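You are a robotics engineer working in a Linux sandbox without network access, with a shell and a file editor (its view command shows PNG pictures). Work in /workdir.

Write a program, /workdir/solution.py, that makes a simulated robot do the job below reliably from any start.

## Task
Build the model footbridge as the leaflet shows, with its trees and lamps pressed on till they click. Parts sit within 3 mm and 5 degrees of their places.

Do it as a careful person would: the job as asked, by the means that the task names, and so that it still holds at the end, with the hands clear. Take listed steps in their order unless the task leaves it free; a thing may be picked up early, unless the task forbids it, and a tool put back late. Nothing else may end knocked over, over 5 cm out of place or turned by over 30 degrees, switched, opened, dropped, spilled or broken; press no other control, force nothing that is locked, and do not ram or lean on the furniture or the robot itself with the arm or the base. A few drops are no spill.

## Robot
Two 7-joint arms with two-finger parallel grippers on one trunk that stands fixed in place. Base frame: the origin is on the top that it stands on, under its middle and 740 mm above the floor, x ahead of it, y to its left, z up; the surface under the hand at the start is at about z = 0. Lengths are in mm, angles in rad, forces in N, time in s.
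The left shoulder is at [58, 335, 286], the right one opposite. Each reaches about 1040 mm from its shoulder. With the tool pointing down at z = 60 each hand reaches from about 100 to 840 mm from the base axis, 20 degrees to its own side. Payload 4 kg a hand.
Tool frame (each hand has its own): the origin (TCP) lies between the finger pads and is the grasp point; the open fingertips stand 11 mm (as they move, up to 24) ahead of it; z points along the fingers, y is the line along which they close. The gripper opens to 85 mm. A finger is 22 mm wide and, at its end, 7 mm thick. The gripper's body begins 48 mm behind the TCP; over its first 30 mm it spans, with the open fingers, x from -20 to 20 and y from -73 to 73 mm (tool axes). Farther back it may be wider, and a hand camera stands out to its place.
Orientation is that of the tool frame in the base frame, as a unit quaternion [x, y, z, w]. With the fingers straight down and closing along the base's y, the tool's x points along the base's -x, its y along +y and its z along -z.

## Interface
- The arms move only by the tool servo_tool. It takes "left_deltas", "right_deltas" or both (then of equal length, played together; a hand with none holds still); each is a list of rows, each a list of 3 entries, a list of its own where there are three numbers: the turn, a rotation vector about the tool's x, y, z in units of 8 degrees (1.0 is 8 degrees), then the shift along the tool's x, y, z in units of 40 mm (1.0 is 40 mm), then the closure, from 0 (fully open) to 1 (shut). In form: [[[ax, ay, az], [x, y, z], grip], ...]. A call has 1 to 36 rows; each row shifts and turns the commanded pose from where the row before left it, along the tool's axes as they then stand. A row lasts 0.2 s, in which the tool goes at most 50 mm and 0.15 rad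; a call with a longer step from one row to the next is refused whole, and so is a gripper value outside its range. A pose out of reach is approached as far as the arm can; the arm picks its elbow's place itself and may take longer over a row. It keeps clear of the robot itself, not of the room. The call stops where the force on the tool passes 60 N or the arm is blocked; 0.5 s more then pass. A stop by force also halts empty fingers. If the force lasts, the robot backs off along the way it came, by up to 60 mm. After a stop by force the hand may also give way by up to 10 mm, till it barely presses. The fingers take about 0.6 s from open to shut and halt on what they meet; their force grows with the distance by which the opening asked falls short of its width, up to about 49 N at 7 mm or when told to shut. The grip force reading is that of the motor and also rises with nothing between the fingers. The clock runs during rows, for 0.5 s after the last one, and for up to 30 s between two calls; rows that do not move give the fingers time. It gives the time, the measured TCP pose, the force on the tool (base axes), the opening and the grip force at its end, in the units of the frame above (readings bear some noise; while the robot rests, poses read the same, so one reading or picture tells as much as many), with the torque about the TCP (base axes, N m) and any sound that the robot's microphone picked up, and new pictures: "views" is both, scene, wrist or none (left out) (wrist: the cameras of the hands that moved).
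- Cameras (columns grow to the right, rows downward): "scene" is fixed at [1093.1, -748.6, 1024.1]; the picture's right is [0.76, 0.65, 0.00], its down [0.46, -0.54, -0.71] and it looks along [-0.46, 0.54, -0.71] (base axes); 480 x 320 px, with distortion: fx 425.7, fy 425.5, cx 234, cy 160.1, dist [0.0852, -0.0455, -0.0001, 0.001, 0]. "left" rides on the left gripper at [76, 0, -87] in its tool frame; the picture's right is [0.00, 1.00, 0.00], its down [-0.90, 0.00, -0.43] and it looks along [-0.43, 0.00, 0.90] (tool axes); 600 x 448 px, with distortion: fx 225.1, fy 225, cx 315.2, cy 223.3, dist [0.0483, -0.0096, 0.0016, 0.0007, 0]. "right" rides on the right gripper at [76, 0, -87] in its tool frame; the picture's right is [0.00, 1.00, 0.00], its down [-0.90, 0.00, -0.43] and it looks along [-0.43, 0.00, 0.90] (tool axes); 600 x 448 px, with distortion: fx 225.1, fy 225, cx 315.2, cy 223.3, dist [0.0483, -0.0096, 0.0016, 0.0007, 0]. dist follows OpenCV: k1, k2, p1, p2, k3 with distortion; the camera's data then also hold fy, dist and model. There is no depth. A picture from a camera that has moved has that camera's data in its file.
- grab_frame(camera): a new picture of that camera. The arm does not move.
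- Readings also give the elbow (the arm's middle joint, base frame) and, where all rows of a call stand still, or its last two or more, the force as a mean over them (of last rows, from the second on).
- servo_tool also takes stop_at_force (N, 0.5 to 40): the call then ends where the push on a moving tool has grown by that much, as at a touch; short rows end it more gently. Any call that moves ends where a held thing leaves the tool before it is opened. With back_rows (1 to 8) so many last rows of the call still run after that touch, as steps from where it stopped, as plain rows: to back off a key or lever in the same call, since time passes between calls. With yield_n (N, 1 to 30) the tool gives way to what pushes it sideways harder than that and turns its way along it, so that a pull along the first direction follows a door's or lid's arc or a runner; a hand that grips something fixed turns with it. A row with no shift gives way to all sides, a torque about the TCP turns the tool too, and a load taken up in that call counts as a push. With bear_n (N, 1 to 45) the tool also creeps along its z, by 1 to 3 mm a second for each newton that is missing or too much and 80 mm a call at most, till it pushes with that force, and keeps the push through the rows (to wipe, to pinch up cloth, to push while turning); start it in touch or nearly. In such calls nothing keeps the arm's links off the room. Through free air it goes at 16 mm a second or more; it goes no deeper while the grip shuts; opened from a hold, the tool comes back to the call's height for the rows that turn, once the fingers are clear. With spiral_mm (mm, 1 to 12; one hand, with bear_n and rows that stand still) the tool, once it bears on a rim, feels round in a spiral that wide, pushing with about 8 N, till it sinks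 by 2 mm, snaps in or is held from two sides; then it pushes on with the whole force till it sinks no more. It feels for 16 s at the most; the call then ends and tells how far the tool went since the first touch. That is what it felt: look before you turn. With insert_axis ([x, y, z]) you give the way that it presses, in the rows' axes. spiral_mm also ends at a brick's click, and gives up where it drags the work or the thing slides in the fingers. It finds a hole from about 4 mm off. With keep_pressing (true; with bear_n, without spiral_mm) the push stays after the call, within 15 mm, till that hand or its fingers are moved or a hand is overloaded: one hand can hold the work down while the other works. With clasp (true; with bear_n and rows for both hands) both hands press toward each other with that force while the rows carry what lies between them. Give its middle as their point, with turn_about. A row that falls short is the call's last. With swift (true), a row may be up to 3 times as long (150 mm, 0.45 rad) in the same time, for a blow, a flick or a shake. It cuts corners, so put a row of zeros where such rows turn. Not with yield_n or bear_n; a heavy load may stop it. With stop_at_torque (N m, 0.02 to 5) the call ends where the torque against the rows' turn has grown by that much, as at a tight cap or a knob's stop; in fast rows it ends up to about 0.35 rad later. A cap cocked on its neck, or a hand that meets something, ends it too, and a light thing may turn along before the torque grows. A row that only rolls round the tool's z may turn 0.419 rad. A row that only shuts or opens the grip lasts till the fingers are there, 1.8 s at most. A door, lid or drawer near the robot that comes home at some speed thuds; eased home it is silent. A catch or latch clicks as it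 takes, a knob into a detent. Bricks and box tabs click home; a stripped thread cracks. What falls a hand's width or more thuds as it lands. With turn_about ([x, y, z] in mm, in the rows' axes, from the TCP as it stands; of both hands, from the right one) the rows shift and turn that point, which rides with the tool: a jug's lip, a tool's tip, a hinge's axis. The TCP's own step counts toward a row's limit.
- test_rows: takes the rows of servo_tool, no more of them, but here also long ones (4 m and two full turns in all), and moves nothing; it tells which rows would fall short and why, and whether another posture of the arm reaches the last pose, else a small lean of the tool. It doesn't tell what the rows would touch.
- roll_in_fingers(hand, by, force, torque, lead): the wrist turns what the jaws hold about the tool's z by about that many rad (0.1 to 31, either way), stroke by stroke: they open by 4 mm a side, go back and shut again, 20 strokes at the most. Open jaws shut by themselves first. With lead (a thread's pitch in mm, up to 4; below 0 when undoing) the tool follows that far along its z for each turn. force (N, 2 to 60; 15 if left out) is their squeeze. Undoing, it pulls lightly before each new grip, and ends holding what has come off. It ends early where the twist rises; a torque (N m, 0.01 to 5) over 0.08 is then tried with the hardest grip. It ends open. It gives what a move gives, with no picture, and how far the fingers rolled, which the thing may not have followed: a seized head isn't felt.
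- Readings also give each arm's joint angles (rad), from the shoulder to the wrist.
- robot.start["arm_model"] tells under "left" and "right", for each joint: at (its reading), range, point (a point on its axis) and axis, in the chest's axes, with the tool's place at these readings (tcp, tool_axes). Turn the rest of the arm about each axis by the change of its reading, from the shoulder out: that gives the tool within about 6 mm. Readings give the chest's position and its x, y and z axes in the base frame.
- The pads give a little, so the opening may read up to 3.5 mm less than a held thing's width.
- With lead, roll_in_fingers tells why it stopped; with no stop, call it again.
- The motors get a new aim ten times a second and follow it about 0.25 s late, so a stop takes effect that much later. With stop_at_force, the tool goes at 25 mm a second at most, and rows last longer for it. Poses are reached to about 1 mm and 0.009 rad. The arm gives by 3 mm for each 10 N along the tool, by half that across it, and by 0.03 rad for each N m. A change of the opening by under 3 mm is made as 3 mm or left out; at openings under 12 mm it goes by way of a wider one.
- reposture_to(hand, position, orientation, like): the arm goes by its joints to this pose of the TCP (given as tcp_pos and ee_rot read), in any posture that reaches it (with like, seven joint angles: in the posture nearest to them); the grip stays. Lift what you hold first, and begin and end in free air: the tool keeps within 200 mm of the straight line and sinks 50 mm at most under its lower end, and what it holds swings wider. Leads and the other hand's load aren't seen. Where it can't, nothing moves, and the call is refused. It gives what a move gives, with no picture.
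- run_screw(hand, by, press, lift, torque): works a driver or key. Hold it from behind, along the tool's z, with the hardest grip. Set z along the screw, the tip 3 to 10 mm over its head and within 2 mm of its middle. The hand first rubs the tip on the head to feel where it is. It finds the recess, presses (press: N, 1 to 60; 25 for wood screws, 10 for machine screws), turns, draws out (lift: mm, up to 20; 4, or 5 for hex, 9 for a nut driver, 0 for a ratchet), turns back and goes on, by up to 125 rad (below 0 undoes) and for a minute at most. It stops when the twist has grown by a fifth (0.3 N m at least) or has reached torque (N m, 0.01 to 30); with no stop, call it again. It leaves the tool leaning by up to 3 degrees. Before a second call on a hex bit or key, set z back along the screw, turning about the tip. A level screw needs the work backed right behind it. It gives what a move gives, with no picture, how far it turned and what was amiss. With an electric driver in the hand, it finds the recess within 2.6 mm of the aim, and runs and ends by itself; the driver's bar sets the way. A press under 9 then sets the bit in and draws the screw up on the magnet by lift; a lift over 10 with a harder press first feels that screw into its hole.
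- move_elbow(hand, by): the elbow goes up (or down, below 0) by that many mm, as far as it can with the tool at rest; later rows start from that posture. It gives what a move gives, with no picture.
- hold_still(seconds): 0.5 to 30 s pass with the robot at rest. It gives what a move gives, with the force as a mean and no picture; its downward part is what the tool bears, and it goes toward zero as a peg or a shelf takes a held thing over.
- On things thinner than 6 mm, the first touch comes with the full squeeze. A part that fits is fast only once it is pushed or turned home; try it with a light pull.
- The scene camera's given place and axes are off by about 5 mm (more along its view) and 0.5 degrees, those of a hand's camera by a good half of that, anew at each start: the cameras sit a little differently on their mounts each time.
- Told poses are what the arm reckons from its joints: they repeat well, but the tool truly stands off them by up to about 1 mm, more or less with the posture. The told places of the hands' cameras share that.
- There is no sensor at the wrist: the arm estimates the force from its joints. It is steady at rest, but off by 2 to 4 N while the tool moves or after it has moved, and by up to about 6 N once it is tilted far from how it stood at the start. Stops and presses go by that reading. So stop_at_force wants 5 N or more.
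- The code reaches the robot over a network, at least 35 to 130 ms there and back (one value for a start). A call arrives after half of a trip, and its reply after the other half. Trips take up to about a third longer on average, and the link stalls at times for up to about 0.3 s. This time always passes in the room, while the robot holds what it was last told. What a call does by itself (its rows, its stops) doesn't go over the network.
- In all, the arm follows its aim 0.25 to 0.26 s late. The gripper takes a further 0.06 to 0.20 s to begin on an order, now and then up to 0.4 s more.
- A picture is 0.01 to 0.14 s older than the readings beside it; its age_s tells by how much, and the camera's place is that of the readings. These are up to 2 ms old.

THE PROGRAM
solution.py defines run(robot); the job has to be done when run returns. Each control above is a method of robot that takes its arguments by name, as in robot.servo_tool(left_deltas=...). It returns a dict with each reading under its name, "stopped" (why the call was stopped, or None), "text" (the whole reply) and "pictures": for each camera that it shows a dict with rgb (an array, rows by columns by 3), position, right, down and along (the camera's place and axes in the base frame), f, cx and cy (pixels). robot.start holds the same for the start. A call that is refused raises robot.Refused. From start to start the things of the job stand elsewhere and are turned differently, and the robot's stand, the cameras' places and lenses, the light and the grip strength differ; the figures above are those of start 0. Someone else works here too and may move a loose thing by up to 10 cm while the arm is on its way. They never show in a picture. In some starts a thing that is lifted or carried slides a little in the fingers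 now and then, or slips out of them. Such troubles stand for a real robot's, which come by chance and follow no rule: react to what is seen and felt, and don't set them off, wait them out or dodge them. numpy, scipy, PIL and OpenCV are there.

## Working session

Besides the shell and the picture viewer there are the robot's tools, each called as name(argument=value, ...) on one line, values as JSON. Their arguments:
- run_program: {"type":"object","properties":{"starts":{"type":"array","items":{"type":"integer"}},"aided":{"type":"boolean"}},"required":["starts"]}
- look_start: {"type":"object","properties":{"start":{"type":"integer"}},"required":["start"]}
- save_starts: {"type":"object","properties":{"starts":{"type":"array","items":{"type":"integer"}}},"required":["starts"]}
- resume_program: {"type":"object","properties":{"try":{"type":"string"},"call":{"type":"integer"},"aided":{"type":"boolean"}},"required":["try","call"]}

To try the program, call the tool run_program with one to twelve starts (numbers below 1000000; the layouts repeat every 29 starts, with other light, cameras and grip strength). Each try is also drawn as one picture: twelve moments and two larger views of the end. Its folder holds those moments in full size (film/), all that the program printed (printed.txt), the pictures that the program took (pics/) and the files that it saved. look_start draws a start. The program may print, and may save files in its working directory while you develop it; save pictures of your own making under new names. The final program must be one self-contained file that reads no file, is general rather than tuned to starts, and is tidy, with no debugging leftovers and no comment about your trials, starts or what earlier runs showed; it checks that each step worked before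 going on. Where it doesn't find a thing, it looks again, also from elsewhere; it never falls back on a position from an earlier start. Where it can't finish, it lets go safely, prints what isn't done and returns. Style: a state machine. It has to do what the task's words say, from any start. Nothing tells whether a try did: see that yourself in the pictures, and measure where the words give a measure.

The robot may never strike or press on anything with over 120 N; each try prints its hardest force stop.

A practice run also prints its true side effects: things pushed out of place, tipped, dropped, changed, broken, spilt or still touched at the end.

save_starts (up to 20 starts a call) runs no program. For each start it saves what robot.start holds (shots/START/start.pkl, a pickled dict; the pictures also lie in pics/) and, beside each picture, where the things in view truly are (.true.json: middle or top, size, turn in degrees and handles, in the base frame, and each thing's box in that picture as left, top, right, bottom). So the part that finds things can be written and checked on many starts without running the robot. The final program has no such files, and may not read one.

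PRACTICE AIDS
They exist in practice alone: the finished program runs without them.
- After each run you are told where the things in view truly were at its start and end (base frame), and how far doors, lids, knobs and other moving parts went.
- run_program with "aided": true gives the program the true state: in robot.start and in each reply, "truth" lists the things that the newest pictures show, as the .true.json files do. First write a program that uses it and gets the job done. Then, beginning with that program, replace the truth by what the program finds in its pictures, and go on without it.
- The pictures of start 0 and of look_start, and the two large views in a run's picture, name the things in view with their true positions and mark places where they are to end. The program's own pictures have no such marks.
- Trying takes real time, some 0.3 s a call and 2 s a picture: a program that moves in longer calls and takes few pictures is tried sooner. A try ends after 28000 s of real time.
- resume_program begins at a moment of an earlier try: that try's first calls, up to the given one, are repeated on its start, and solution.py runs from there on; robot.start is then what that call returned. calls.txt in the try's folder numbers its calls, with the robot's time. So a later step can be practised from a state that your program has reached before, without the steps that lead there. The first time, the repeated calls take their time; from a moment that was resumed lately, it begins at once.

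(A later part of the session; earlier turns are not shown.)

```bash
cd /workdir && cat src/e_arm.py src/b_kit.py
```

```text
# ---------------------------------------------------------------- the arms

OPEN = 85.3


def tool_pose(place, camera_heading):
    """The tool pointing straight down, with its camera on the given side."""
    return shift(place) @ turn(Z, camera_heading) @ frame(np.diag([1.0, -1.0, -1.0]))


def attitude(pose):
    """How the tool leans from straight down, as a rotation vector, and the heading of its camera."""
    lean = aligning(-Z, pose[:3, 2])
    return rotvec(lean), heading(lean[:3, :3].T @ pose[:3, 0])


def sweep(start, end, long_way=False, step=45.0):
    """Poses that lead from one to another, a row apart; the turn about the vertical may go the long way round."""
    (lean, side), (last_lean, last_side) = attitude(start), attitude(end)
    spin = (last_side - side + 180) % 360 - 180
    spin -= 360 * np.sign(spin) * long_way
    angle = 1.15 * np.linalg.norm(last_lean - lean) + np.radians(abs(spin))
    count = int(np.ceil(max(apart(start, end)[0] / step, angle / 0.145, 1e-6)))
    return [twist([*(lean + t * (last_lean - lean)), *(start[:3, 3] + t * (end[:3, 3] - start[:3, 3]))])
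            @ tool_pose((0, 0, 0), side + t * spin) for t in np.arange(1, count + 1) / count]


def at_height(pose, height):
    return shift(0, 0, max(height - pose[2, 3], 0)) @ pose


def rows(path, opening):
    """The rows of servo_tool that lead from a path's first pose along the others."""
    steps = [inverse(a) @ b for a, b in zip(path, path[1:])]
    return [[(rotvec(step) / np.radians(8)).tolist(), (step[:3, 3] / 40).tolist(), 1 - opening / OPEN] for step in steps]


class Chain:
    """The joints of one arm, to foresee how it follows a path; the fence lists balls that its links keep off."""

    def __init__(self, model, chest):
        self.zero, self.limits = np.array(model["at"]), np.array(model["range"])
        self.points = carry(chest, model["point"])
        self.axes = np.array(model["axis"]) @ chest[:3, :3].T
        self.tool = chest @ frame(np.array(model["tool_axes"]).T, model["tcp"])
        self.shoulder = self.points[1]
        self.fence = np.zeros((0, 4))

    def forward(self, joints):
        """The tool's pose, and a point on each joint's axis with that axis."""
        turns = np.tile(np.eye(4), (7, 1, 1))
        turns[:, :3, :3] = Rotation.from_rotvec(self.axes * (joints - self.zero)[:, None]).as_matrix()
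        turns[:, :3, 3] = self.points - np.einsum("nij,nj->ni", turns[:, :3, :3], self.points)
        links = np.array(list(itertools.accumulate(turns, np.matmul)))
        points = np.einsum("nij,nj->ni", links[:, :3, :3], self.points) + links[:, :3, 3]
        return links[-1] @ self.tool, points, np.einsum("nij,nj->ni", links[:, :3, :3], self.axes)

    def solve(self, joints, pose):
        """The posture nearest to the given one that reaches a pose close by, or None."""
        for _ in range(7):
            tool, points, axes = self.forward(joints)
            miss = np.concatenate([(pose - tool)[:3, 3] / 300, rotvec(pose[:3, :3] @ tool[:3, :3].T)])
            if np.abs(miss).max() < 0.004:
                return joints
            rates = np.hstack([np.cross(axes, tool[:3, 3] - points) / 300, axes])
            joints = joints + rates @ np.linalg.solve(rates.T @ rates + 1e-3 * np.eye(6), miss)
        return None

    def links(self, joints):
        """Points along the upper arm and the forearm."""
        shoulder, elbow, wrist = self.forward(joints)[1][1::2]
        return np.vstack([np.linspace(shoulder, elbow, 20), np.linspace(elbow, wrist, 20)])

    def room(self, joints):
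        """How far the joints are from their stops, and the middle of the links from the fence."""
        margins = np.ptp(self.limits, axis=1) / 2 - np.abs(joints - self.limits.mean(1))
        clearances = np.linalg.norm(self.links(joints)[:, None] - self.fence[:, :3], axis=2) - self.fence[:, 3]
        return np.array([min(margins.min(), joints[3] - 0.24), clearances.min(initial=np.inf)])

    def follows(self, joints, path):
        """Whether the arm gets along a path by the least joint motion, with no joint running out."""
        least = np.minimum((0.04, 52), self.room(joints) - (0.02, 2))
        for pose in path:
            joints = self.solve(joints, pose)
            if joints is None or np.any(self.room(joints) < least):
                return False
        return True


class Arm:
    """One arm with its gripper and camera; tool is the measured pose and aim the commanded one."""

    def __init__(self, robot, hand):
        self.robot, self.hand, self.side = robot, hand, 1 if hand == "left" else -1
        start = robot.start
        self.chain = Chain(start["arm_model"][hand], frame(np.array(start["chest axes"]).T, start["chest position"]))
        self.home = shift(self.chain.shoulder * [1, 1, 0]) @ tool_pose((345, 180 * self.side, 330), 0)
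        self.home_joints = np.array([-0.48, 0.2, 0, 1.6, 0, 1.34, 0.48])
        self.opening, self.sounds = OPEN, ""
        self.read(start)
        self.mount = Mount(start["pictures"][hand], self.tool)

    def read(self, reply):
        hand = self.hand
        self.aim = self.tool = frame(Rotation.from_quat(reply[hand + "_ee_rot"]).as_matrix(), reply[hand + "_tcp_pos"])
        self.joints = np.array(reply[hand + "_joint angles"])
        self.width = reply[hand + "_width"]
        self.stopped = reply.get("stopped")
        self.sounds += str(reply.get("heard", ""))

    @property
    def body(self):
        return gripper_shape(round(self.width), True), self.tool

    def posture_at(self, pose):
        """The joint angles with which the arm would reach a pose from its home, or None."""
        joints = self.home_joints
        for between in sweep(self.home, pose)[::-3][::-1]:
            joints = self.chain.solve(joints, between)
            if joints is None:
                return None
        joints = (joints + np.pi) % (2 * np.pi) - np.pi
        return joints if np.all(self.chain.room(joints) > (0.14, 64)) else None

    def take_home_posture(self):
        """Goes home by the joints, which also sets the elbow back over the hand."""
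        try:
            self.read(self.robot.reposture_to(hand=self.hand, position=self.home[:3, 3].tolist(),
                                              orientation=Rotation.from_matrix(self.home[:3, :3]).as_quat().tolist(),
                                              like=self.home_joints.tolist()))
        except self.robot.Refused:
            return False
        return not self.stopped

    def can_run(self, path):
        """Whether the robot itself expects to reach every pose of a path."""
        poses = path[::-(len(path) // 36 + 1)][::-1]
        try:
            reply = self.robot.test_rows(**{self.hand + "_deltas": rows([self.aim, *poses], self.opening)})
        except self.robot.Refused:
            return False
        return "fall short" not in reply["text"]

    def move(self, path, opening=None, rest=0, **options):
        """Runs along a path and rests there for some rows; tells whether it got through without a stop."""
        if opening is not None:
            self.opening = float(np.clip(opening, 0, OPEN))
        path = [self.aim, *path]
        path += path[-1:] * rest
        for first in range(0, len(path) - 1, 36):
            stretch = path[first:first + 37]
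            self.read(self.robot.servo_tool(**{self.hand + "_deltas": rows(stretch, self.opening)}, **options))
            distance, angle = apart(self.tool, stretch[-1])
            if self.stopped or distance > 10 or angle > 3:
                return False
            if distance < 1.5 and angle < 1:
                self.aim = blend(stretch[-1], self.tool, 0.3)
        return True

    def steer(self, pose, opening=None, step=25):
        return self.move(sweep(self.aim, pose, step=step), opening, rest=2)

    def grip(self, opening):
        self.move([], opening, rest=3)

    def feel(self, way, force, step):
        """Shifts the tool by a vector till it meets something with a force; tells whether it did."""
        start = self.aim
        if self.move(sweep(start, shift(way) @ start, step=step), stop_at_force=force):
            return False
        on_line = shift(unit(way) * ((self.tool - start)[:3, 3] @ unit(way))) @ start
        if apart(on_line, self.tool)[0] < 1.5:
            self.aim = blend(on_line, self.tool, 0.3)
        return True

    def bear(self, force, path=(), **options):
        """Presses straight down, along a path or for a while."""
        self.move(path, rest=2 if path else 10, bear_n=force, insert_axis=(-self.aim[2, :3]).tolist(), **options)

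    @property
    def has_bumped(self):
        return bool(self.stopped) and "left the tool" not in self.stopped

    @property
    def heard_click(self):
        return "click" in self.sounds or "snap" in self.sounds

    def view(self, picture=None):
        picture = picture or self.robot.grab_frame(camera=self.hand)["pictures"][self.hand]
        return View(picture, self.mount, self.tool, self.width)


# ---------------------------------------------------------------- the hand

def fingertip(width):
    """How far the fingertips stand ahead of the TCP at an opening."""
    return -33 + np.sqrt(57.5 ** 2 - (width / 2 - 5.7) ** 2)


@lru_cache(maxsize=None)
def gripper_shape(width, whole=False):
    """The fingers and the palm in the tool frame; whole adds the wrist, the camera and their housings."""
    shape = Shape()
    half, tip = width / 2, fingertip(width)
    knuckle = 68 - 0.11 * (85 - width), -87 + 0.39 * (85 - width)
    links = [(11, [(half, tip), (half + 7.5, tip), (half + 7.5, tip - 38), (half, tip - 38)]),
             (8, [(half + 7.7, tip - 5), (half + 13, tip - 20), (half + 15, tip - 48), (half + 2, tip - 48)]),
             (19.5, [(half + 2, tip - 39), (half + 13, tip - 39), (half + 15, tip - 46), (half + 1, tip - 46),
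                     (6, -78), (20, -84)]),
             (14, [(half + 8, tip - 42), (half + 31, tip - 46), (half + 33, tip - 54), (half + 8, tip - 54)]),
             (14, [(half + 19, tip - 48), (half + 32, tip - 48), knuckle, (knuckle[0], knuckle[1] - 8), (25, -90)])]
    for (reach, outline), sign in itertools.product(links, (-1, 1)):
        shape.solid([[x, sign * y, z] for x in (-reach, reach) for y, z in outline])
    shape.lathe([(38, -92), (38, -78), (30, -58)])
    if whole:
        shape.lathe([(50, -360), (50, -140), (42, -92)])
        for x0, x1, wide, z0, z1 in ((40, 98, 18, -130, -76), (30, 78, 48, -170, -130), (-52, -30, 20, -126, -84)):
            shape.box(x0, x1, -wide, wide, z0, z1, edges=False)
    return shape.finish()


# ---------------------------------------------------------------- the kit

TABLE_TOP, BOARD_TOP, GROUND = 0.0, 12.0, 28.0
SLOT_SIDE, SLOT_DEPTH, TRUSS_PEG = 22.3, 11.0, 70.0
LEAFLET_RIDGE = (-130, -210, 278), (-130, 210, 278)


def table_shape():
    return Shape().box(-1500, 1500, -1500, 1500, -50, 0, edges=False).finish()


def robot_shape():
    """The robot's post and the pedestals of its arms."""
    shape = Shape().lathe([(45, 0), (45, 600)], sides=8)
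    for side in (-1, 1):
        shape.lathe([(48, 0), (48, 340)], 60, 330 * side, sides=8)
    return shape.finish()


def board_shape():
    shape = Shape(None, 6.0).box(-400, 400, -160, 160, -12, 0, edges=False).rectangle(-400, 400, -160, 160, 0)
    for x in (-365, -310):
        shape.box(x - 9, x + 9, -42, 82, 0, 9, edges=False)
    for x in (175, 230, 290, 360):
        shape.lathe([(4, 0), (4, 10)], x, -100, sides=6)
    return shape.finish()


def board_look():
    """The board is known by its rim against the table."""
    shape = Shape()
    for side, (paint, reach, z) in itertools.product((-1, 1), (("board", -30, 0), ("table", 30, -12))):
        shape.painted(paint).box(-400, 400, side * 160, side * (160 + reach), z - 0.1, z, edges=False)
        shape.box(side * 400, side * (400 + 2 * reach), -160, 160, z - 0.1, z, edges=False)
    return shape.finish()


def leaflet_shape():
    """The leaflet on its stand; its origin is the middle of its lower edge, and it faces along x."""
    shape = Shape(None, 6.0).prism([(-195, 0), (0, 0), (-130, 278), (-145, 278)], -220, 220, edges=False)
    return shape.line([LEAFLET_RIDGE[0], (0, -210, 0), (0, 210, 0), LEAFLET_RIDGE[1]]).finish()


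def leaflet_look():
    """The leaflet is known by its lower part against the table."""
    shape, low = Shape("grey"), [(0, 0), (-0.1, 0), (-28, 60)]
    shape.prism(low, -210, 210, edges=False).painted("table").box(0, 25, -210, 210, 0, 0.1, edges=False)
    return shape.prism(low, -270, -210, edges=False).prism(low, 210, 270, edges=False).finish()


def baseboard_shape():
    """The baseboard with its pegs and its print; its top is at z = 0."""
    shape = Shape(None, 3.0).box(-200, 200, -70, 70, -14, 0, edges=False).rectangle(-200, 200, -70, 70, 0)
    shape.painted("water").box(-54, 54, -70, 70, -1, 0, edges=False)
    across = np.linspace(-66, 66, 45)
    for end, period, phase in ((-1, 20, 0.64), (1, 20.5, 4.92)):
        for bank in (55.9, 69):
            shape.line([(end * bank + 7.2 * np.sin(y / period + phase), y, 0) for y in across])
        shape.line([(end * x, y, 0) for x, y in ((200, -20), (120, -20), (120, 20), (200, 20))]).painted("grass")
        for x0, x1, y0, y1 in ((70, 120, -70, 70), (120, 200, -70, -20), (120, 200, 20, 70)):
            shape.box(end * x0, end * x1, y0, y1, -1, 0, edges=False)
        shape.painted(None)
        for x, y, radius, height in ((105, -17, 3, 10), (105, 17, 3, 10), (137, 0, 3, 8), (165, 0, 3, 8),
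                                     (160, 53, 4, 10), (170, -53, 3, 10)):
            shape.peg(end * x, y, 0, radius, height)
    return shape.finish()


def pier_shape():
    shape = Shape("grey", 1.5).box(-15, 15, -29, 29, 0, 36).circle(0, 17, 0, 3.6).circle(0, -17, 0, 3.6)
    return shape.painted(None).peg(0, 0, 36, 3, 12.3).finish()


def deck_shape():
    shape = Shape("wood").box(-125, 125, -29, 29, 0, 15)
    for side in (-1, 1):
        shape.circle(105 * side, 0, 15, 3.6).circle(105 * side, 0, 0, 3.6)
        shape.rectangle(-119.6, 119.6, 18.15 * side, 26.6 * side, 15)
    return shape.finish()


def stair_shape():
    shape = Shape("wood", 1.5)
    for i in range(6):
        shape.box(10 * i - 30, 30, -17, 17, 8.5 * i, 8.5 * i + 8.5)
    return shape.circle(20, 0, 0, 3.5).circle(-8, 0, 0, 3.5).finish()


def truss_shape():
    shape = Shape("red").box(-118, 118, -3, 3, 2, 17).box(-83, 83, -3, 3, 67, 76)
    shape.box(-116.5, 116.5, -1.5, 1.5, 0, 2, edges=False)
    for x in (-78, -39, 0, 39, 78):
        shape.bar((x, 16), (x, 68), 4, 4)
    for end in (-1, 1):
        shape.bar((115.5 * end, 13), (81 * end, 70), 6, 5.4)
        for x in (0, 39):
            shape.bar(((x - 1) * end, 14), ((x + 40) * end, 70), 3, 3)
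    shape.painted(None)
    for x in (-TRUSS_PEG, 0, TRUSS_PEG):
        shape.peg(x, 0, 76, 2, 9.3)
    return shape.finish()


def beam_shape():
    shape = Shape("white", 1.0).box(-7, 7, -29, 29, 0, 9)
    for y, z in itertools.product((-SLOT_SIDE, SLOT_SIDE), (0, 9)):
        shape.circle(0, y, z, 2.6)
    return shape.finish()


def tree_shape():
    shape = Shape("clay", 1.0).lathe([(11, 0), (11, 11), (4.1, 16)], rims=(0, 1)).lathe([(4, 16), (4, 27.5)], sides=6)
    crown = [(5, 27.3), (12.3, 33), (14.7, 41), (15.2, 51), (15.1, 62), (13, 72), (9.4, 81), (3, 90)]
    return shape.painted("leaf").lathe(crown).finish()


def lamp_shape():
    shape = Shape("black", 1.0).lathe([(9, 0), (9, 15.8), (3, 22)], rims=(0, 1))
    shape.lathe([(2.6, 22), (2.6, 64.3)], sides=6).lathe([(8, 78), (2, 84)], rims=(0,))
    return shape.painted("glass").lathe([(5, 64.3), (7.4, 78)]).finish()


class Pinch:
    """Where a part may be pinched: a point, the line of closing, the width there, and a cost.

    From pointing down the part's z, the tool may be turned about that line by any of the angles; only at the
    seating ones can the part go into its place.
    """

    def __init__(self, point, axis, width, cost, seating=(-15, 0, 15), angles=range(-180, 180, 15)):
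        self.point, self.axis, self.width, self.cost = np.array(point, float), axis, width, cost
        self.seating, self.angles = seating, angles


def low_pinches(z, axis, width, thickness, cost, seating, angles):
    """Pinches that stand up a thin part that lies on its side: a corner of the leaning fingers ends just over the floor."""
    pinches = []
    for degrees in (sign * angle for angle in angles for sign in (-1, 1)):
        along = -turn(axis, degrees)[:3, 2]
        depth = thickness / 2 - 1.45 - 11 * abs(along[2]) - 3 * np.linalg.norm(along[:2])
        pinches.append(Pinch(z * Z + depth * unit(along * [1, 1, 0]), axis, width, cost, seating, (degrees,)))
    return pinches


class Kind:
    """A sort of thing; rests lists the directions in its own frame that may point up, the proper one first."""

    def __init__(self, name, shape, rests=(Z,), symmetry=2, pinches=(), look=None):
        self.name, self.shape, self.pinches, self.look = name, shape, pinches, look or shape
        self.rests = [aligning(np.array(up, float), Z) for up in rests]
        self.is_round = symmetry > 2
        self.twins = [turn(Z, 360 * i / symmetry) for i in range(symmetry)]

    def mismatch(self, a, b):
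        """Distance and angle between two poses that show the same as soon as they differ by a symmetry."""
        distance = np.linalg.norm(carry(a, self.shape.middle) - carry(b, self.shape.middle))
        if self.is_round:
            return distance, angle_between(a[:3, 2], b[:3, 2])
        return distance, min(apart(a @ twin, b)[1] for twin in self.twins)

    def lowest(self, pose):
        return carry(pose, self.shape.corners)[:, 2].min()


TABLE = table_shape()
ROBOT = robot_shape()
BUMP = Shape().lathe([(60, -400), (60, 15)], sides=8).finish()
LABEL = Shape().box(-386, -274, -156, -138, 0, 0.1, edges=False).finish()
BOARD = Kind("project board", board_shape(), look=board_look())
LEAFLET = Kind("leaflet", leaflet_shape(), symmetry=1, look=leaflet_look())
BASEBOARD = Kind("baseboard", baseboard_shape())
PIER = Kind("pier", pier_shape(), (Z, X, Y), 2, [Pinch((0, 0, 24), X, 30, 0), Pinch((0, 0, 24), Y, 58, 12)])
DECK = Kind("deck", deck_shape(), (Z, Y, -Z), 2, [Pinch((0, 0, 8.5), Y, 58, 0)])
STAIR = Kind("stair", stair_shape(), (Z, Y, -Y, -X, (0.65, 0, -0.76)), 1,
             [Pinch((x, 0, z), Y, 34, cost) for x, z, cost in ((14, 24, 0), (19, 28, 6), (6, 18, 10))]
             + [Pinch((5 * i, 0, 8.5 * i + 14.3), X, 60 - 10 * i, 50 + abs(i - 2), ()) for i in range(5)])
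TRUSS = Kind("truss", truss_shape(), (Z, Y), 2,
             [Pinch((0, 0, 66), Y, 6, 0), *low_pinches(52, X, 4, 6, 40, (-45, -30, 30, 45), (30, 45, 90, 135))])
BEAM = Kind("cross beam", beam_shape(), (Z, X), 2, [Pinch((0, 0, 5), Y, 58, 0), Pinch((0, 0, 5), X, 14, 6)]
            + [Pinch((x, 0, z), Y, 58, cost, range(-45, 60, 15)) for x, z, cost in ((6, 5, 15), (-6, 5, 15), (0, 8, 25))])
TREE = Kind("tree", tree_shape(), (Z, X, (1, 0, 0.09)), 24,
            [Pinch((0, 0, 55), Y, 30, 0), Pinch((0, 0, 7), Y, 22, 70, ())])
LAMP = Kind("lamp", lamp_shape(), (Z, X), 24, [Pinch((0, 0, 76), Y, 16, 0), Pinch((0, 0, 14), Y, 18, 50, ()),
            *low_pinches(72, Y, 16, 18, 30, (), (45, 60)), *low_pinches(12.5, Y, 18, 18, 20, (), (45, 60))])


class Place:
    """Where a part belongs, in the baseboard's frame, and how deep it sinks onto its pegs or into its slot.

    holds lists two points at which other parts carry it, each with the place of that part; play is how far it may
    stand off them, along the bridge and across it.
    """

    def __init__(self, kind, pose, depth, holds=(), play=(0.2, 0.2)):
        self.kind, self.pose, self.depth, self.holds, self.play = kind, pose, depth, holds, np.array([*play, 0])
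        self.part = None
        self.needs_click, self.has_clicked = kind in (TREE, LAMP), False

    @property
    def is_done(self):
        return self.part is not None and self.has_clicked == self.needs_click


def leaflet_steps():
    """The places of each step of the leaflet, in its order."""
    ends = (1, -1)
    piers = [Place(PIER, shift(105 * end, 0, 0), 10) for end in ends]
    deck = Place(DECK, shift(0, 0, 36), 12, [(pier, carry(pier.pose, (0, 0, 46))) for pier in piers], (0.4, 0.4))
    stairs = [Place(STAIR, shift(157 * end, 0, 0) @ turn(Z, 90 + 90 * end), 8) for end in ends]
    trusses = [Place(TRUSS, shift(0, SLOT_SIDE * side, 51 - SLOT_DEPTH), SLOT_DEPTH,
                     [(deck, (100 * end, SLOT_SIDE * side, 51)) for end in ends], (0.8, 0.2)) for side in ends]
    beams = [Place(BEAM, shift(x, 0, 127 - SLOT_DEPTH), 10,
                   [(truss, carry(truss.pose, (x, 0, 83))) for truss in trusses]) for x in (0, TRUSS_PEG, -TRUSS_PEG)]
    trees = [Place(TREE, shift(160 * end, 53, 0), 10) for end in ends]
    lamps = [Place(LAMP, shift(170 * end, -53, 0), 10) for end in ends]
    return [piers, [deck], stairs, trusses, beams, trees, lamps]
```

```bash
cd /workdir && cat src/f_plan.py
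```

```text
# ---------------------------------------------------------------- planning

BITES = ((11, 0), (6, 8), (3, 25))
SPREADS, RELEASES = ((9, 0), (5, 10), (3, 30)), ((4, 0), (2.5, 15))
MOST_LEAN = 62
QUICK, PATIENT, BOLD = 1, 4, 10


def lean(tool):
    return angle_between(tool[:3, 2], -Z)


class Grasp:
    """A way to hold a part: its pose in the tool frame and the width between the pads."""

    def __init__(self, kind, held, width, cost, seats):
        self.held, self.width, self.cost, self.seats = held, width, cost, seats
        self.standoff = fingertip(width) - carry(held, kind.shape.corners)[:, 2].min() + 18


def grasps(kind, pose):
    """The ways to pinch a part at this pose that don't lean the tool too far, the cheapest first."""
    found = []
    twins, signs = (kind.twins, (1,)) if kind.is_round else (kind.twins[:1], (1, -1))
    for pinch in kind.pinches:
        for degrees, twin, sign, (bite, shallow) in itertools.product(pinch.angles, twins, signs, BITES):
            along, across = -turn(pinch.axis, degrees)[:3, 2], sign * pinch.axis
            tool = twin @ frame(np.stack([np.cross(across, along), across, along], 1),
                                pinch.point + (bite - fingertip(pinch.width)) * along)
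            leaning = lean(pose @ tool)
            if leaning < MOST_LEAN:
                cost = pinch.cost + shallow + leaning ** 2 / 100
                found.append(Grasp(kind, inverse(tool), pinch.width, cost, degrees in pinch.seating))
    return sorted(found, key=lambda grasp: grasp.cost)


def squared(kind, pose, across):
    """The same pose told the plainest way: a beam or truss right side up, a round part with its y level."""
    if kind is BEAM and pose[2, 2] < -0.5:
        return pose @ shift(2 * kind.shape.middle) @ turn(Y, 180)
    if not kind.is_round:
        return pose @ turn(Z, 180) if kind is TRUSS and pose[2, 1] < -0.5 else pose
    axis = pose[:3, 2]
    level = unit(np.cross(axis, Z) if abs(axis[2]) < 0.95 else across - (across @ axis) * axis)
    return frame(np.stack([np.cross(level, axis), level, axis], 1), pose[:3, 3])


class Transfer:
    """A planned move of one part: into a place of the model, or without one to a spot on the bench."""

    def __init__(self, part, arm, grasp, spreads, cost, place, end):
        self.part, self.arm, self.grasp, self.cost, self.place, self.end = part, arm, grasp, cost, place, end
        self.opening, self.release = (min(grasp.width + 2 * spread, OPEN) for spread in spreads)
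        self.held, self.origin, self.marks, self.tries = grasp.held, part.pose, None, 0
        self.depth = place.depth if place else 0

    def goal(self, world):
        """Where the part is to end; with a place, end only tells which way round."""
        return world.target(self.place) @ self.end if self.place else self.end

    def before(self):
        """The tool's pose from which the open hand moves in on the part."""
        return self.part.pose @ inverse(self.held) @ shift(0, 0, -self.grasp.standoff)

    def hover(self, world, height=14):
        """The tool's pose that holds the part so high over the tips of its pegs."""
        return shift(0, 0, self.depth + height) @ self.goal(world) @ inverse(self.held)

    def offset(self, world):
        """How far the held part is beside its goal, and how high over it."""
        middle = self.part.kind.shape.middle
        x, y, z = carry(self.arm.tool @ self.held, middle) - carry(self.goal(world), middle)
        return np.hypot(x, y), z


class Planner:
    """Chooses grasps, spots and routes that keep the hands and their loads clear of everything else.

    Its patience tells how many routes it tries. When it is BOLD, the robot judges what the arms can reach.
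    """

    def __init__(self, world, arms):
        self.world, self.arms = world, arms
        self.failures, self.patience = [], QUICK

    def fence_in(self):
        """Keeps each arm's links off the leaflet's upper edge, the robot's post and the other arm at its home."""
        for arm, other in itertools.permutations(self.arms):
            lines = ((carry(self.world.leaflet, np.linspace(*LEAFLET_RIDGE, 24)), 0), (np.outer(range(0, 900, 30), Z), 20),
                     (other.chain.links(other.home_joints), 55))
            arm.chain.fence = np.array([[*point, radius] for points, radius in lines for point in points])

    def shun(self, arm, tool):
        """Makes a pose that has failed dearer."""
        self.failures.append((arm, tool))

    def hand_room(self, part, pose, grasp, spreads):
        """The best spread of the fingers for a grasp of the part at a pose, with its cost; None if there's no room."""
        tool, floors, things = pose @ inverse(grasp.held), self.world.floors(), self.world.things(part)
        shut = gripper_shape(grasp.width, True)
        if gap(shut, tool, floors, 2) < 1.2 or gap(shut, tool, things, 3) < 2:
            return None
        options = []
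        for spread, cost in spreads:
            shape = gripper_shape(min(grasp.width + 2 * spread, 85), True)
            ways = [tool @ shift(0, 0, -back) for back in np.linspace(0, grasp.standoff, 4)]
            room = min(gap(shape, way, things, 8) for way in ways)
            if room > 2 and all(gap(shape, way, floors + [(part.kind.shape, pose)], 2) > 1.2 for way in ways):
                options.append((cost + 4 * (8 - room), spread))
                if room > 6:
                    break
        return min(options, default=None)

    def shaft_cost(self, part, pose, grasp):
        """The cost of what a loaded hand would brush on the upright way to or from a pose."""
        things, hand = self.world.things(part), gripper_shape(grasp.width, True)
        lifts = [shift(0, 0, rise) @ pose for rise in (14, 28, 45, 70, 100)]
        brushed = max(overlap(part.kind.shape, lift, things) for lift in lifts)
        return 10 * brushed + 10 * (3 - min(gap(hand, lift @ inverse(grasp.held), things, 3) for lift in lifts))

    def visit(self, arm, part, pose, grasp, spreads):
        """What it costs an arm to hold the part at a pose: cost, finger spread and wrist angle; or None."""
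        tool = pose @ inverse(grasp.held)
        joints = arm.posture_at(tool)
        room = (joints is not None or self.patience == BOLD) and self.hand_room(part, pose, grasp, spreads)
        if not room:
            return None
        ways_out = at_height(shift(0, 0, 30) @ tool, 150), tool @ shift(0, 0, -grasp.standoff)
        if joints is not None and all(arm.chain.follows(joints, sweep(tool, far)) for far in ways_out):
            strain, wrist = 20 * max(0.8 - joints[3], 0), joints[6]
        elif self.patience == BOLD:
            strain, wrist = 30, 0
        else:
            return None
        shunned = sum(other is arm and np.less(apart(tool, failed), (10, 12)).all() for other, failed in self.failures)
        return room[0] + self.shaft_cost(part, pose, grasp) + strain + 25 * shunned, room[1], wrist

    def cheapest(self, offers, leads_on=None):
        """The best transfer among offers of (least cost, part, arm, grasp, place, end), or None.

        leads_on is asked with the part at the end, and tells whether the job can go on from there.
        """
        queue = sorted((offer[0], number, []) for number, offer in enumerate(offers))
        pickups, dead_ends, blocked = {}, set(), []
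        while queue and len(dead_ends) < 20:
            cost, number, visits = heapq.heappop(queue)
            part, arm, grasp, place, end = offers[number][1:]
            if id(end) in dead_ends or blocked.count(arm) > 3 * self.patience or not pickups.get((arm, grasp), True):
                continue
            if len(visits) < 2:
                if (arm, grasp) not in pickups:
                    pickups[arm, grasp] = self.visit(arm, part, part.pose, grasp, SPREADS)
                visit = pickups[arm, grasp]
                if visits:
                    visit = self.visit(arm, part, self.world.target(place) @ end if place else end, grasp, RELEASES)
                if visit:
                    wrist_turn = sum(abs(visit[2] - other[2]) for other in visits)
                    heapq.heappush(queue, (cost + visit[0] + wrist_turn - 1, number, visits + [visit]))
                continue
            transfer = Transfer(part, arm, grasp, [visit[1] for visit in visits], cost, place, end)
            actual, part.pose = part.pose, end
            goes_on = leads_on is None or leads_on()
            part.pose = actual
            if not goes_on:
                dead_ends.add(id(end))
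                continue
            fetch = self.way_to_part(transfer)
            if not fetch:
                pickups[arm, grasp] = None
            elif self.way_to_goal(transfer, fetch):
                return transfer
            blocked.append(arm)
        return None

    def way_to_part(self, transfer):
        """A route from the arm's home to its grasp, or None."""
        arm, tool = transfer.arm, transfer.part.pose @ inverse(transfer.held)
        if self.patience < BOLD:
            return next(self.routes(arm, arm.home_joints, arm.home, transfer.before(), None, 25 * self.patience), None)
        paths = itertools.islice(self.routes(arm, None, arm.home, transfer.before(), None, 100), 4)
        return next(filter(arm.can_run, (path + [tool] for path in paths)), None)

    def way_to_goal(self, transfer, fetch):
        """A route for the held part from where it lies to its goal, or None."""
        arm, tool, end = transfer.arm, transfer.part.pose @ inverse(transfer.held), transfer.hover(self.world)
        if self.patience < BOLD:
            return next(self.routes(arm, arm.posture_at(tool), tool, end, transfer, 25 * self.patience), None)
        paths = itertools.islice(self.routes(arm, None, tool, end, transfer, 100), 4)
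        return next((path for path in paths if arm.can_run(fetch + path)), None)

    def arms_for(self, *points):
        """The arms that may reach all the points, each with a cost that grows with the stretch."""
        stretches = [(arm, max(np.linalg.norm((point - arm.chain.shoulder)[:2]) for point in points)) for arm in self.arms]
        return [(arm, stretch / 50) for arm, stretch in stretches if stretch < 860]

    def seating(self, part, places):
        """The best transfer of a part straight into one of the places."""
        ways = [(grasp.cost + 2 * lean(inverse(grasp.held)) + 6 * (part.kind is STAIR and grasp.held[0, 0] > 0), grasp)
                for grasp in grasps(part.kind, part.pose) if grasp.seats]
        return self.cheapest([(cost + stretch, part, arm, grasp, place, twin) for place in places
                              for arm, stretch in self.arms_for(part.middle, self.world.target(place)[:3, 3])
                              for cost, grasp in ways for twin in part.kind.twins])

    def spots(self, part, toward):
        """Roomy points on the project board or the baseboard, near the way from a part toward a point."""
        world, reach = self.world, min(part.kind.shape.radius, 32)
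        grids = [(world.board, 400, 160, 0), (world.baseboard, 70, 70, 150)]
        spots = [(np.linalg.norm(point - part.middle) / 2 + np.linalg.norm(point - toward) + cost, point)
                 for pose, long, wide, cost in grids
                 for point in carry(pose, list(itertools.product(np.arange(reach + 15 - long, long - reach - 10, 15),
                                                                 np.arange(reach + 15 - wide, wide - reach - 10, 15), [0])))]
        room, obstacles, chosen = Shape().lathe([(reach + 18, 3), (reach + 18, 90)]).finish(), world.obstacles(part), []
        for cost, point in sorted(spots, key=lambda spot: spot[0]):
            if all(np.linalg.norm(point - other) > 55 for _, other in chosen) and gap(room, shift(point), obstacles, 2) > 1:
                chosen.append((cost / 10, point))
                if len(chosen) == 6:
                    break
        return chosen

    def staging(self, part, toward, rests, leads_on=None):
        """The best transfer of a part to a free spot, where it comes to lie in one of the given ways; a truss, flat."""
        kind, offers = part.kind, []
        spots, ways, obstacles = self.spots(part, toward), grasps(kind, part.pose), self.world.obstacles(part)
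        for rest in kind.rests[1:] if kind is TRUSS else rests:
            rest = shift(-carry(rest, kind.shape.middle) * [1, 1, 0] - kind.lowest(rest) * Z) @ rest
            leans = [(grasp, lean(rest @ inverse(grasp.held))) for grasp in ways]
            for (far, point), degrees in itertools.product(spots, range(0, 360, 30)):
                end = shift(point) @ turn(Z, degrees + heading(self.world.baseboard[:3, 0])) @ rest
                if kind.shape.radius < 60 or gap(kind.shape, shift(0, 0, 5) @ end, obstacles, 5) > 4:
                    offers += [(far + stretch + grasp.cost + leaning ** 2 / 100, part, arm, grasp, None, end)
                               for arm, stretch in self.arms_for(part.middle, point)
                               for grasp, leaning in leans if leaning < MOST_LEAN]
        return self.cheapest(offers, leads_on)

    def first_move(self, part, places, stagings):
        """The first transfer of a way that brings a part into one of the places by so many stagings."""
        if stagings == 0:
            return self.seating(part, places)
        rests = part.kind.rests if stagings > 1 or part.kind is BEAM else part.kind.rests[:1]
        return self.staging(part, self.world.target(places[0])[:3, 3], rests,
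                            lambda: self.first_move(part, places, stagings - 1))

    def can_take(self, part):
        return any(self.visit(arm, part, part.pose, grasp, SPREADS)
                   for grasp in grasps(part.kind, part.pose) for arm, _ in self.arms_for(part.middle))

    def rescue(self, part):
        """A transfer of a part that the growing bridge would hem in, or None."""
        later = Planner(self.world.foreseen(part.kind), self.arms)
        if later.can_take(part):
            return None
        return self.staging(part, part.middle, part.kind.rests, lambda: later.can_take(part))

    def next_transfer(self, places, patience):
        """A part goes straight in if it can; else it is stood up or brought nearer first."""
        world, self.patience = self.world, patience
        for part in world.loose():
            part.pose = squared(part.kind, part.pose, world.baseboard[:3, 1])
        parts = world.loose(places[0].kind)
        urgent = next(filter(None, (self.rescue(part) for part in world.loose() if part not in parts)), None)
        for stagings in range(3):
            transfers = [urgent] if urgent else list(filter(None, (self.first_move(part, places, stagings) for part in parts)))
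            if transfers:
                return min(transfers, key=lambda transfer: transfer.cost)
        return None

    def making_way(self, part):
        """A transfer that takes the nearest neighbour away from a part that its neighbours hem in, or None."""
        rooms = {other: gap(other.kind.shape, other.pose, [(part.kind.shape, part.pose)], 80)
                 for other in self.world.loose() if other is not part}
        near, cleared = [other for other in sorted(rooms, key=rooms.get) if rooms[other] < 80], copy.copy(self.world)
        cleared.parts = [other for other in cleared.parts if other not in near]
        if not Planner(cleared, self.arms).can_take(part):
            return None
        asides = (self.staging(other, other.middle + 130 * unit((other.middle - part.middle) * [1, 1, 0]), other.kind.rests)
                  for other in near)
        return next(filter(None, asides), None)

    def dragging(self, part):
        """An arm, the pose of its shut hand on a lying part, and a shift across that frees the part; or None.

        A round part rolls under the fingers. The deck is drawn by a slot, into which they reach with one edge.
        """
        world, shape, pose, hand = self.world, part.kind.shape, part.pose, gripper_shape(0, True)
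        column = part.middle + np.outer(np.arange(20, -20, -0.5), Z)
        top = column[np.argmax(shape.distance(carry(inverse(pose), column)) < 0)]
        for length, sign in itertools.product((25, 16, 50, 90, 10), (1, -1)):
            ahead = unit(sign * pose[:3, 1] * [1, 1, 0])
            moved = Part(part.kind, shift(length * ahead) @ pose)
            steps, after = [shift(share * length * ahead) for share in (0.3, 0.65, 1)], copy.copy(world)
            after.parts = [moved if other is part else other for other in world.parts]
            if (not world.is_on_table(moved.middle) or not Planner(after, self.arms).can_take(moved)
                    or any(overlap(shape, step @ pose, world.obstacles(part)) > 1.5 for step in steps)):
                continue
            hooks = [shift(slot * ahead) @ turn(np.cross(Z, ahead), degrees) @ shift(-11 * np.sign(degrees) * ahead)
                     for degrees in (25, 15, -35) for slot in (SLOT_SIDE, -SLOT_SIDE)] if part.kind is DECK else [np.eye(4)]
            for hook, (arm, _), side in itertools.product(hooks, self.arms_for(top, moved.middle), (180, 0)):
                tool = shift(top) @ hook @ tool_pose(fingertip(0) * Z, heading(ahead) + side)
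                if all(gap(hand, step @ tool, world.things(part), 4) > 3 and arm.posture_at(step @ tool) is not None
                       for step in [np.eye(4), *steps]):
                    return arm, tool, (length + 2) * ahead
        return None

    def putting_down(self, transfer):
        """The transfer of a held part to a free spot where it can stand, else back to where it came from; or None."""
        part, arm, shape = transfer.part, transfer.arm, transfer.part.kind.shape
        grasp = Grasp(part.kind, transfer.held, transfer.grasp.width, 0, False)
        upright = frame(transfer.goal(self.world)[:3, :3])
        upright = shift(-carry(upright, shape.middle) * [1, 1, 0] - part.kind.lowest(upright) * Z) @ upright
        spots = [] if part.kind is TRUSS else self.spots(part, part.middle)
        ends = (shift(point) @ turn(Z, degrees) @ upright for degrees in (0, 45, -45, 90, -90, 180) for _, point in spots)
        free = (end for end in ends
                if gap(shape, end, self.world.things(part), 5) > 4 and self.visit(arm, part, end, grasp, RELEASES))
        for end in itertools.chain(free, [transfer.origin]):
            aside = copy.copy(transfer)
            aside.place, aside.end, aside.depth = None, end, 10
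            if any(self.routes(arm, arm.joints, arm.aim, aside.hover(self.world), aside, 25)):
                return aside
        return None

    def way_out(self, arm, pose):
        """Corners drawn by chance that lead from a pose: up, and on toward the arm's easy reach, more upright."""
        random, (tilt, side) = self.world.random, attitude(pose)
        easy = arm.home[:3, 3] * [1, random.uniform(0, 1), 1] + random.normal(0, 70, 3)
        place = [*(pose[:2, 3] + random.random() * (easy - pose[:3, 3])[:2]), random.uniform(200, 380)]
        return [pose, shift(0, 0, 20 + 200 * random.random() ** 3) @ pose,
                twist([*(tilt * random.random() ** 2), *place]) @ tool_pose((0, 0, 0), side + random.normal(0, 20))]

    def routes(self, arm, joints, start, end, transfer, detours):
        """Paths that keep the hand and a transfer's part clear: the lowest arches, then some detours.

        With joints, only those that the arm can follow from that posture are given.
        """
        others = [(other.body[0], other.home) for other in self.arms if other is not arm]
        bumps = [(BUMP, shift(point)) for point in self.world.bumps]
        obstacles = self.world.obstacles(*([transfer.part] if transfer else [])) + others + bumps
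        bodies = [(gripper_shape(85, True), np.eye(4))]
        if transfer:
            bodies = [(gripper_shape(transfer.grasp.width, True), np.eye(4)), (transfer.part.kind.shape, transfer.held)]
        hang = max(pose[2, 3] - carry(pose @ offset, shape.corners)[:, 2].min()
                   for pose in (start, end) for shape, offset in bodies)

        def through(corners, long_way):
            legs = [sweep(a, b, long_way and i == len(corners) // 2 - 1) for i, (a, b) in enumerate(zip(corners, corners[1:]))]
            aloft = (pose for leg in [corners[1:2]] + legs[1:-1] for pose in leg)
            if all(gap(shape, pose @ offset, obstacles, 16) > 15 for pose in aloft for shape, offset in bodies):
                return sum(legs, [])
            return None

        arches = (next(filter(None, (through([start, at_height(start, height), at_height(end, height), end], long_way)
                                     for height in np.arange(hang + (75 if transfer else 125), 420, 15))), None)
                  for long_way in (False, True))
        others = (through(self.way_out(arm, start) + self.way_out(arm, end)[::-1], i % 3 == 2) for i in range(detours))
        return (path for path in itertools.chain(arches, others) if path and (joints is None or arm.chain.follows(joints, path)))

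    def viewpoint(self, arm, point, side, distance):
        """A pose from which the hand's camera, turned to a side, sees a point; None if the arm has none."""
        across = np.cross(unit((point - arm.chain.shoulder) * [1, 1, 0]), Z)
        for farther, leaning in itertools.product((0, 45, 90), (0, 15, 30, -20, -35)):
            pose = shift(point) @ turn(across, leaning) @ tool_pose((distance + farther) * Z, side)
            if gap(arm.body[0], pose, self.world.obstacles(), 25) > 20 and arm.posture_at(pose) is not None:
                return pose
        return None
```

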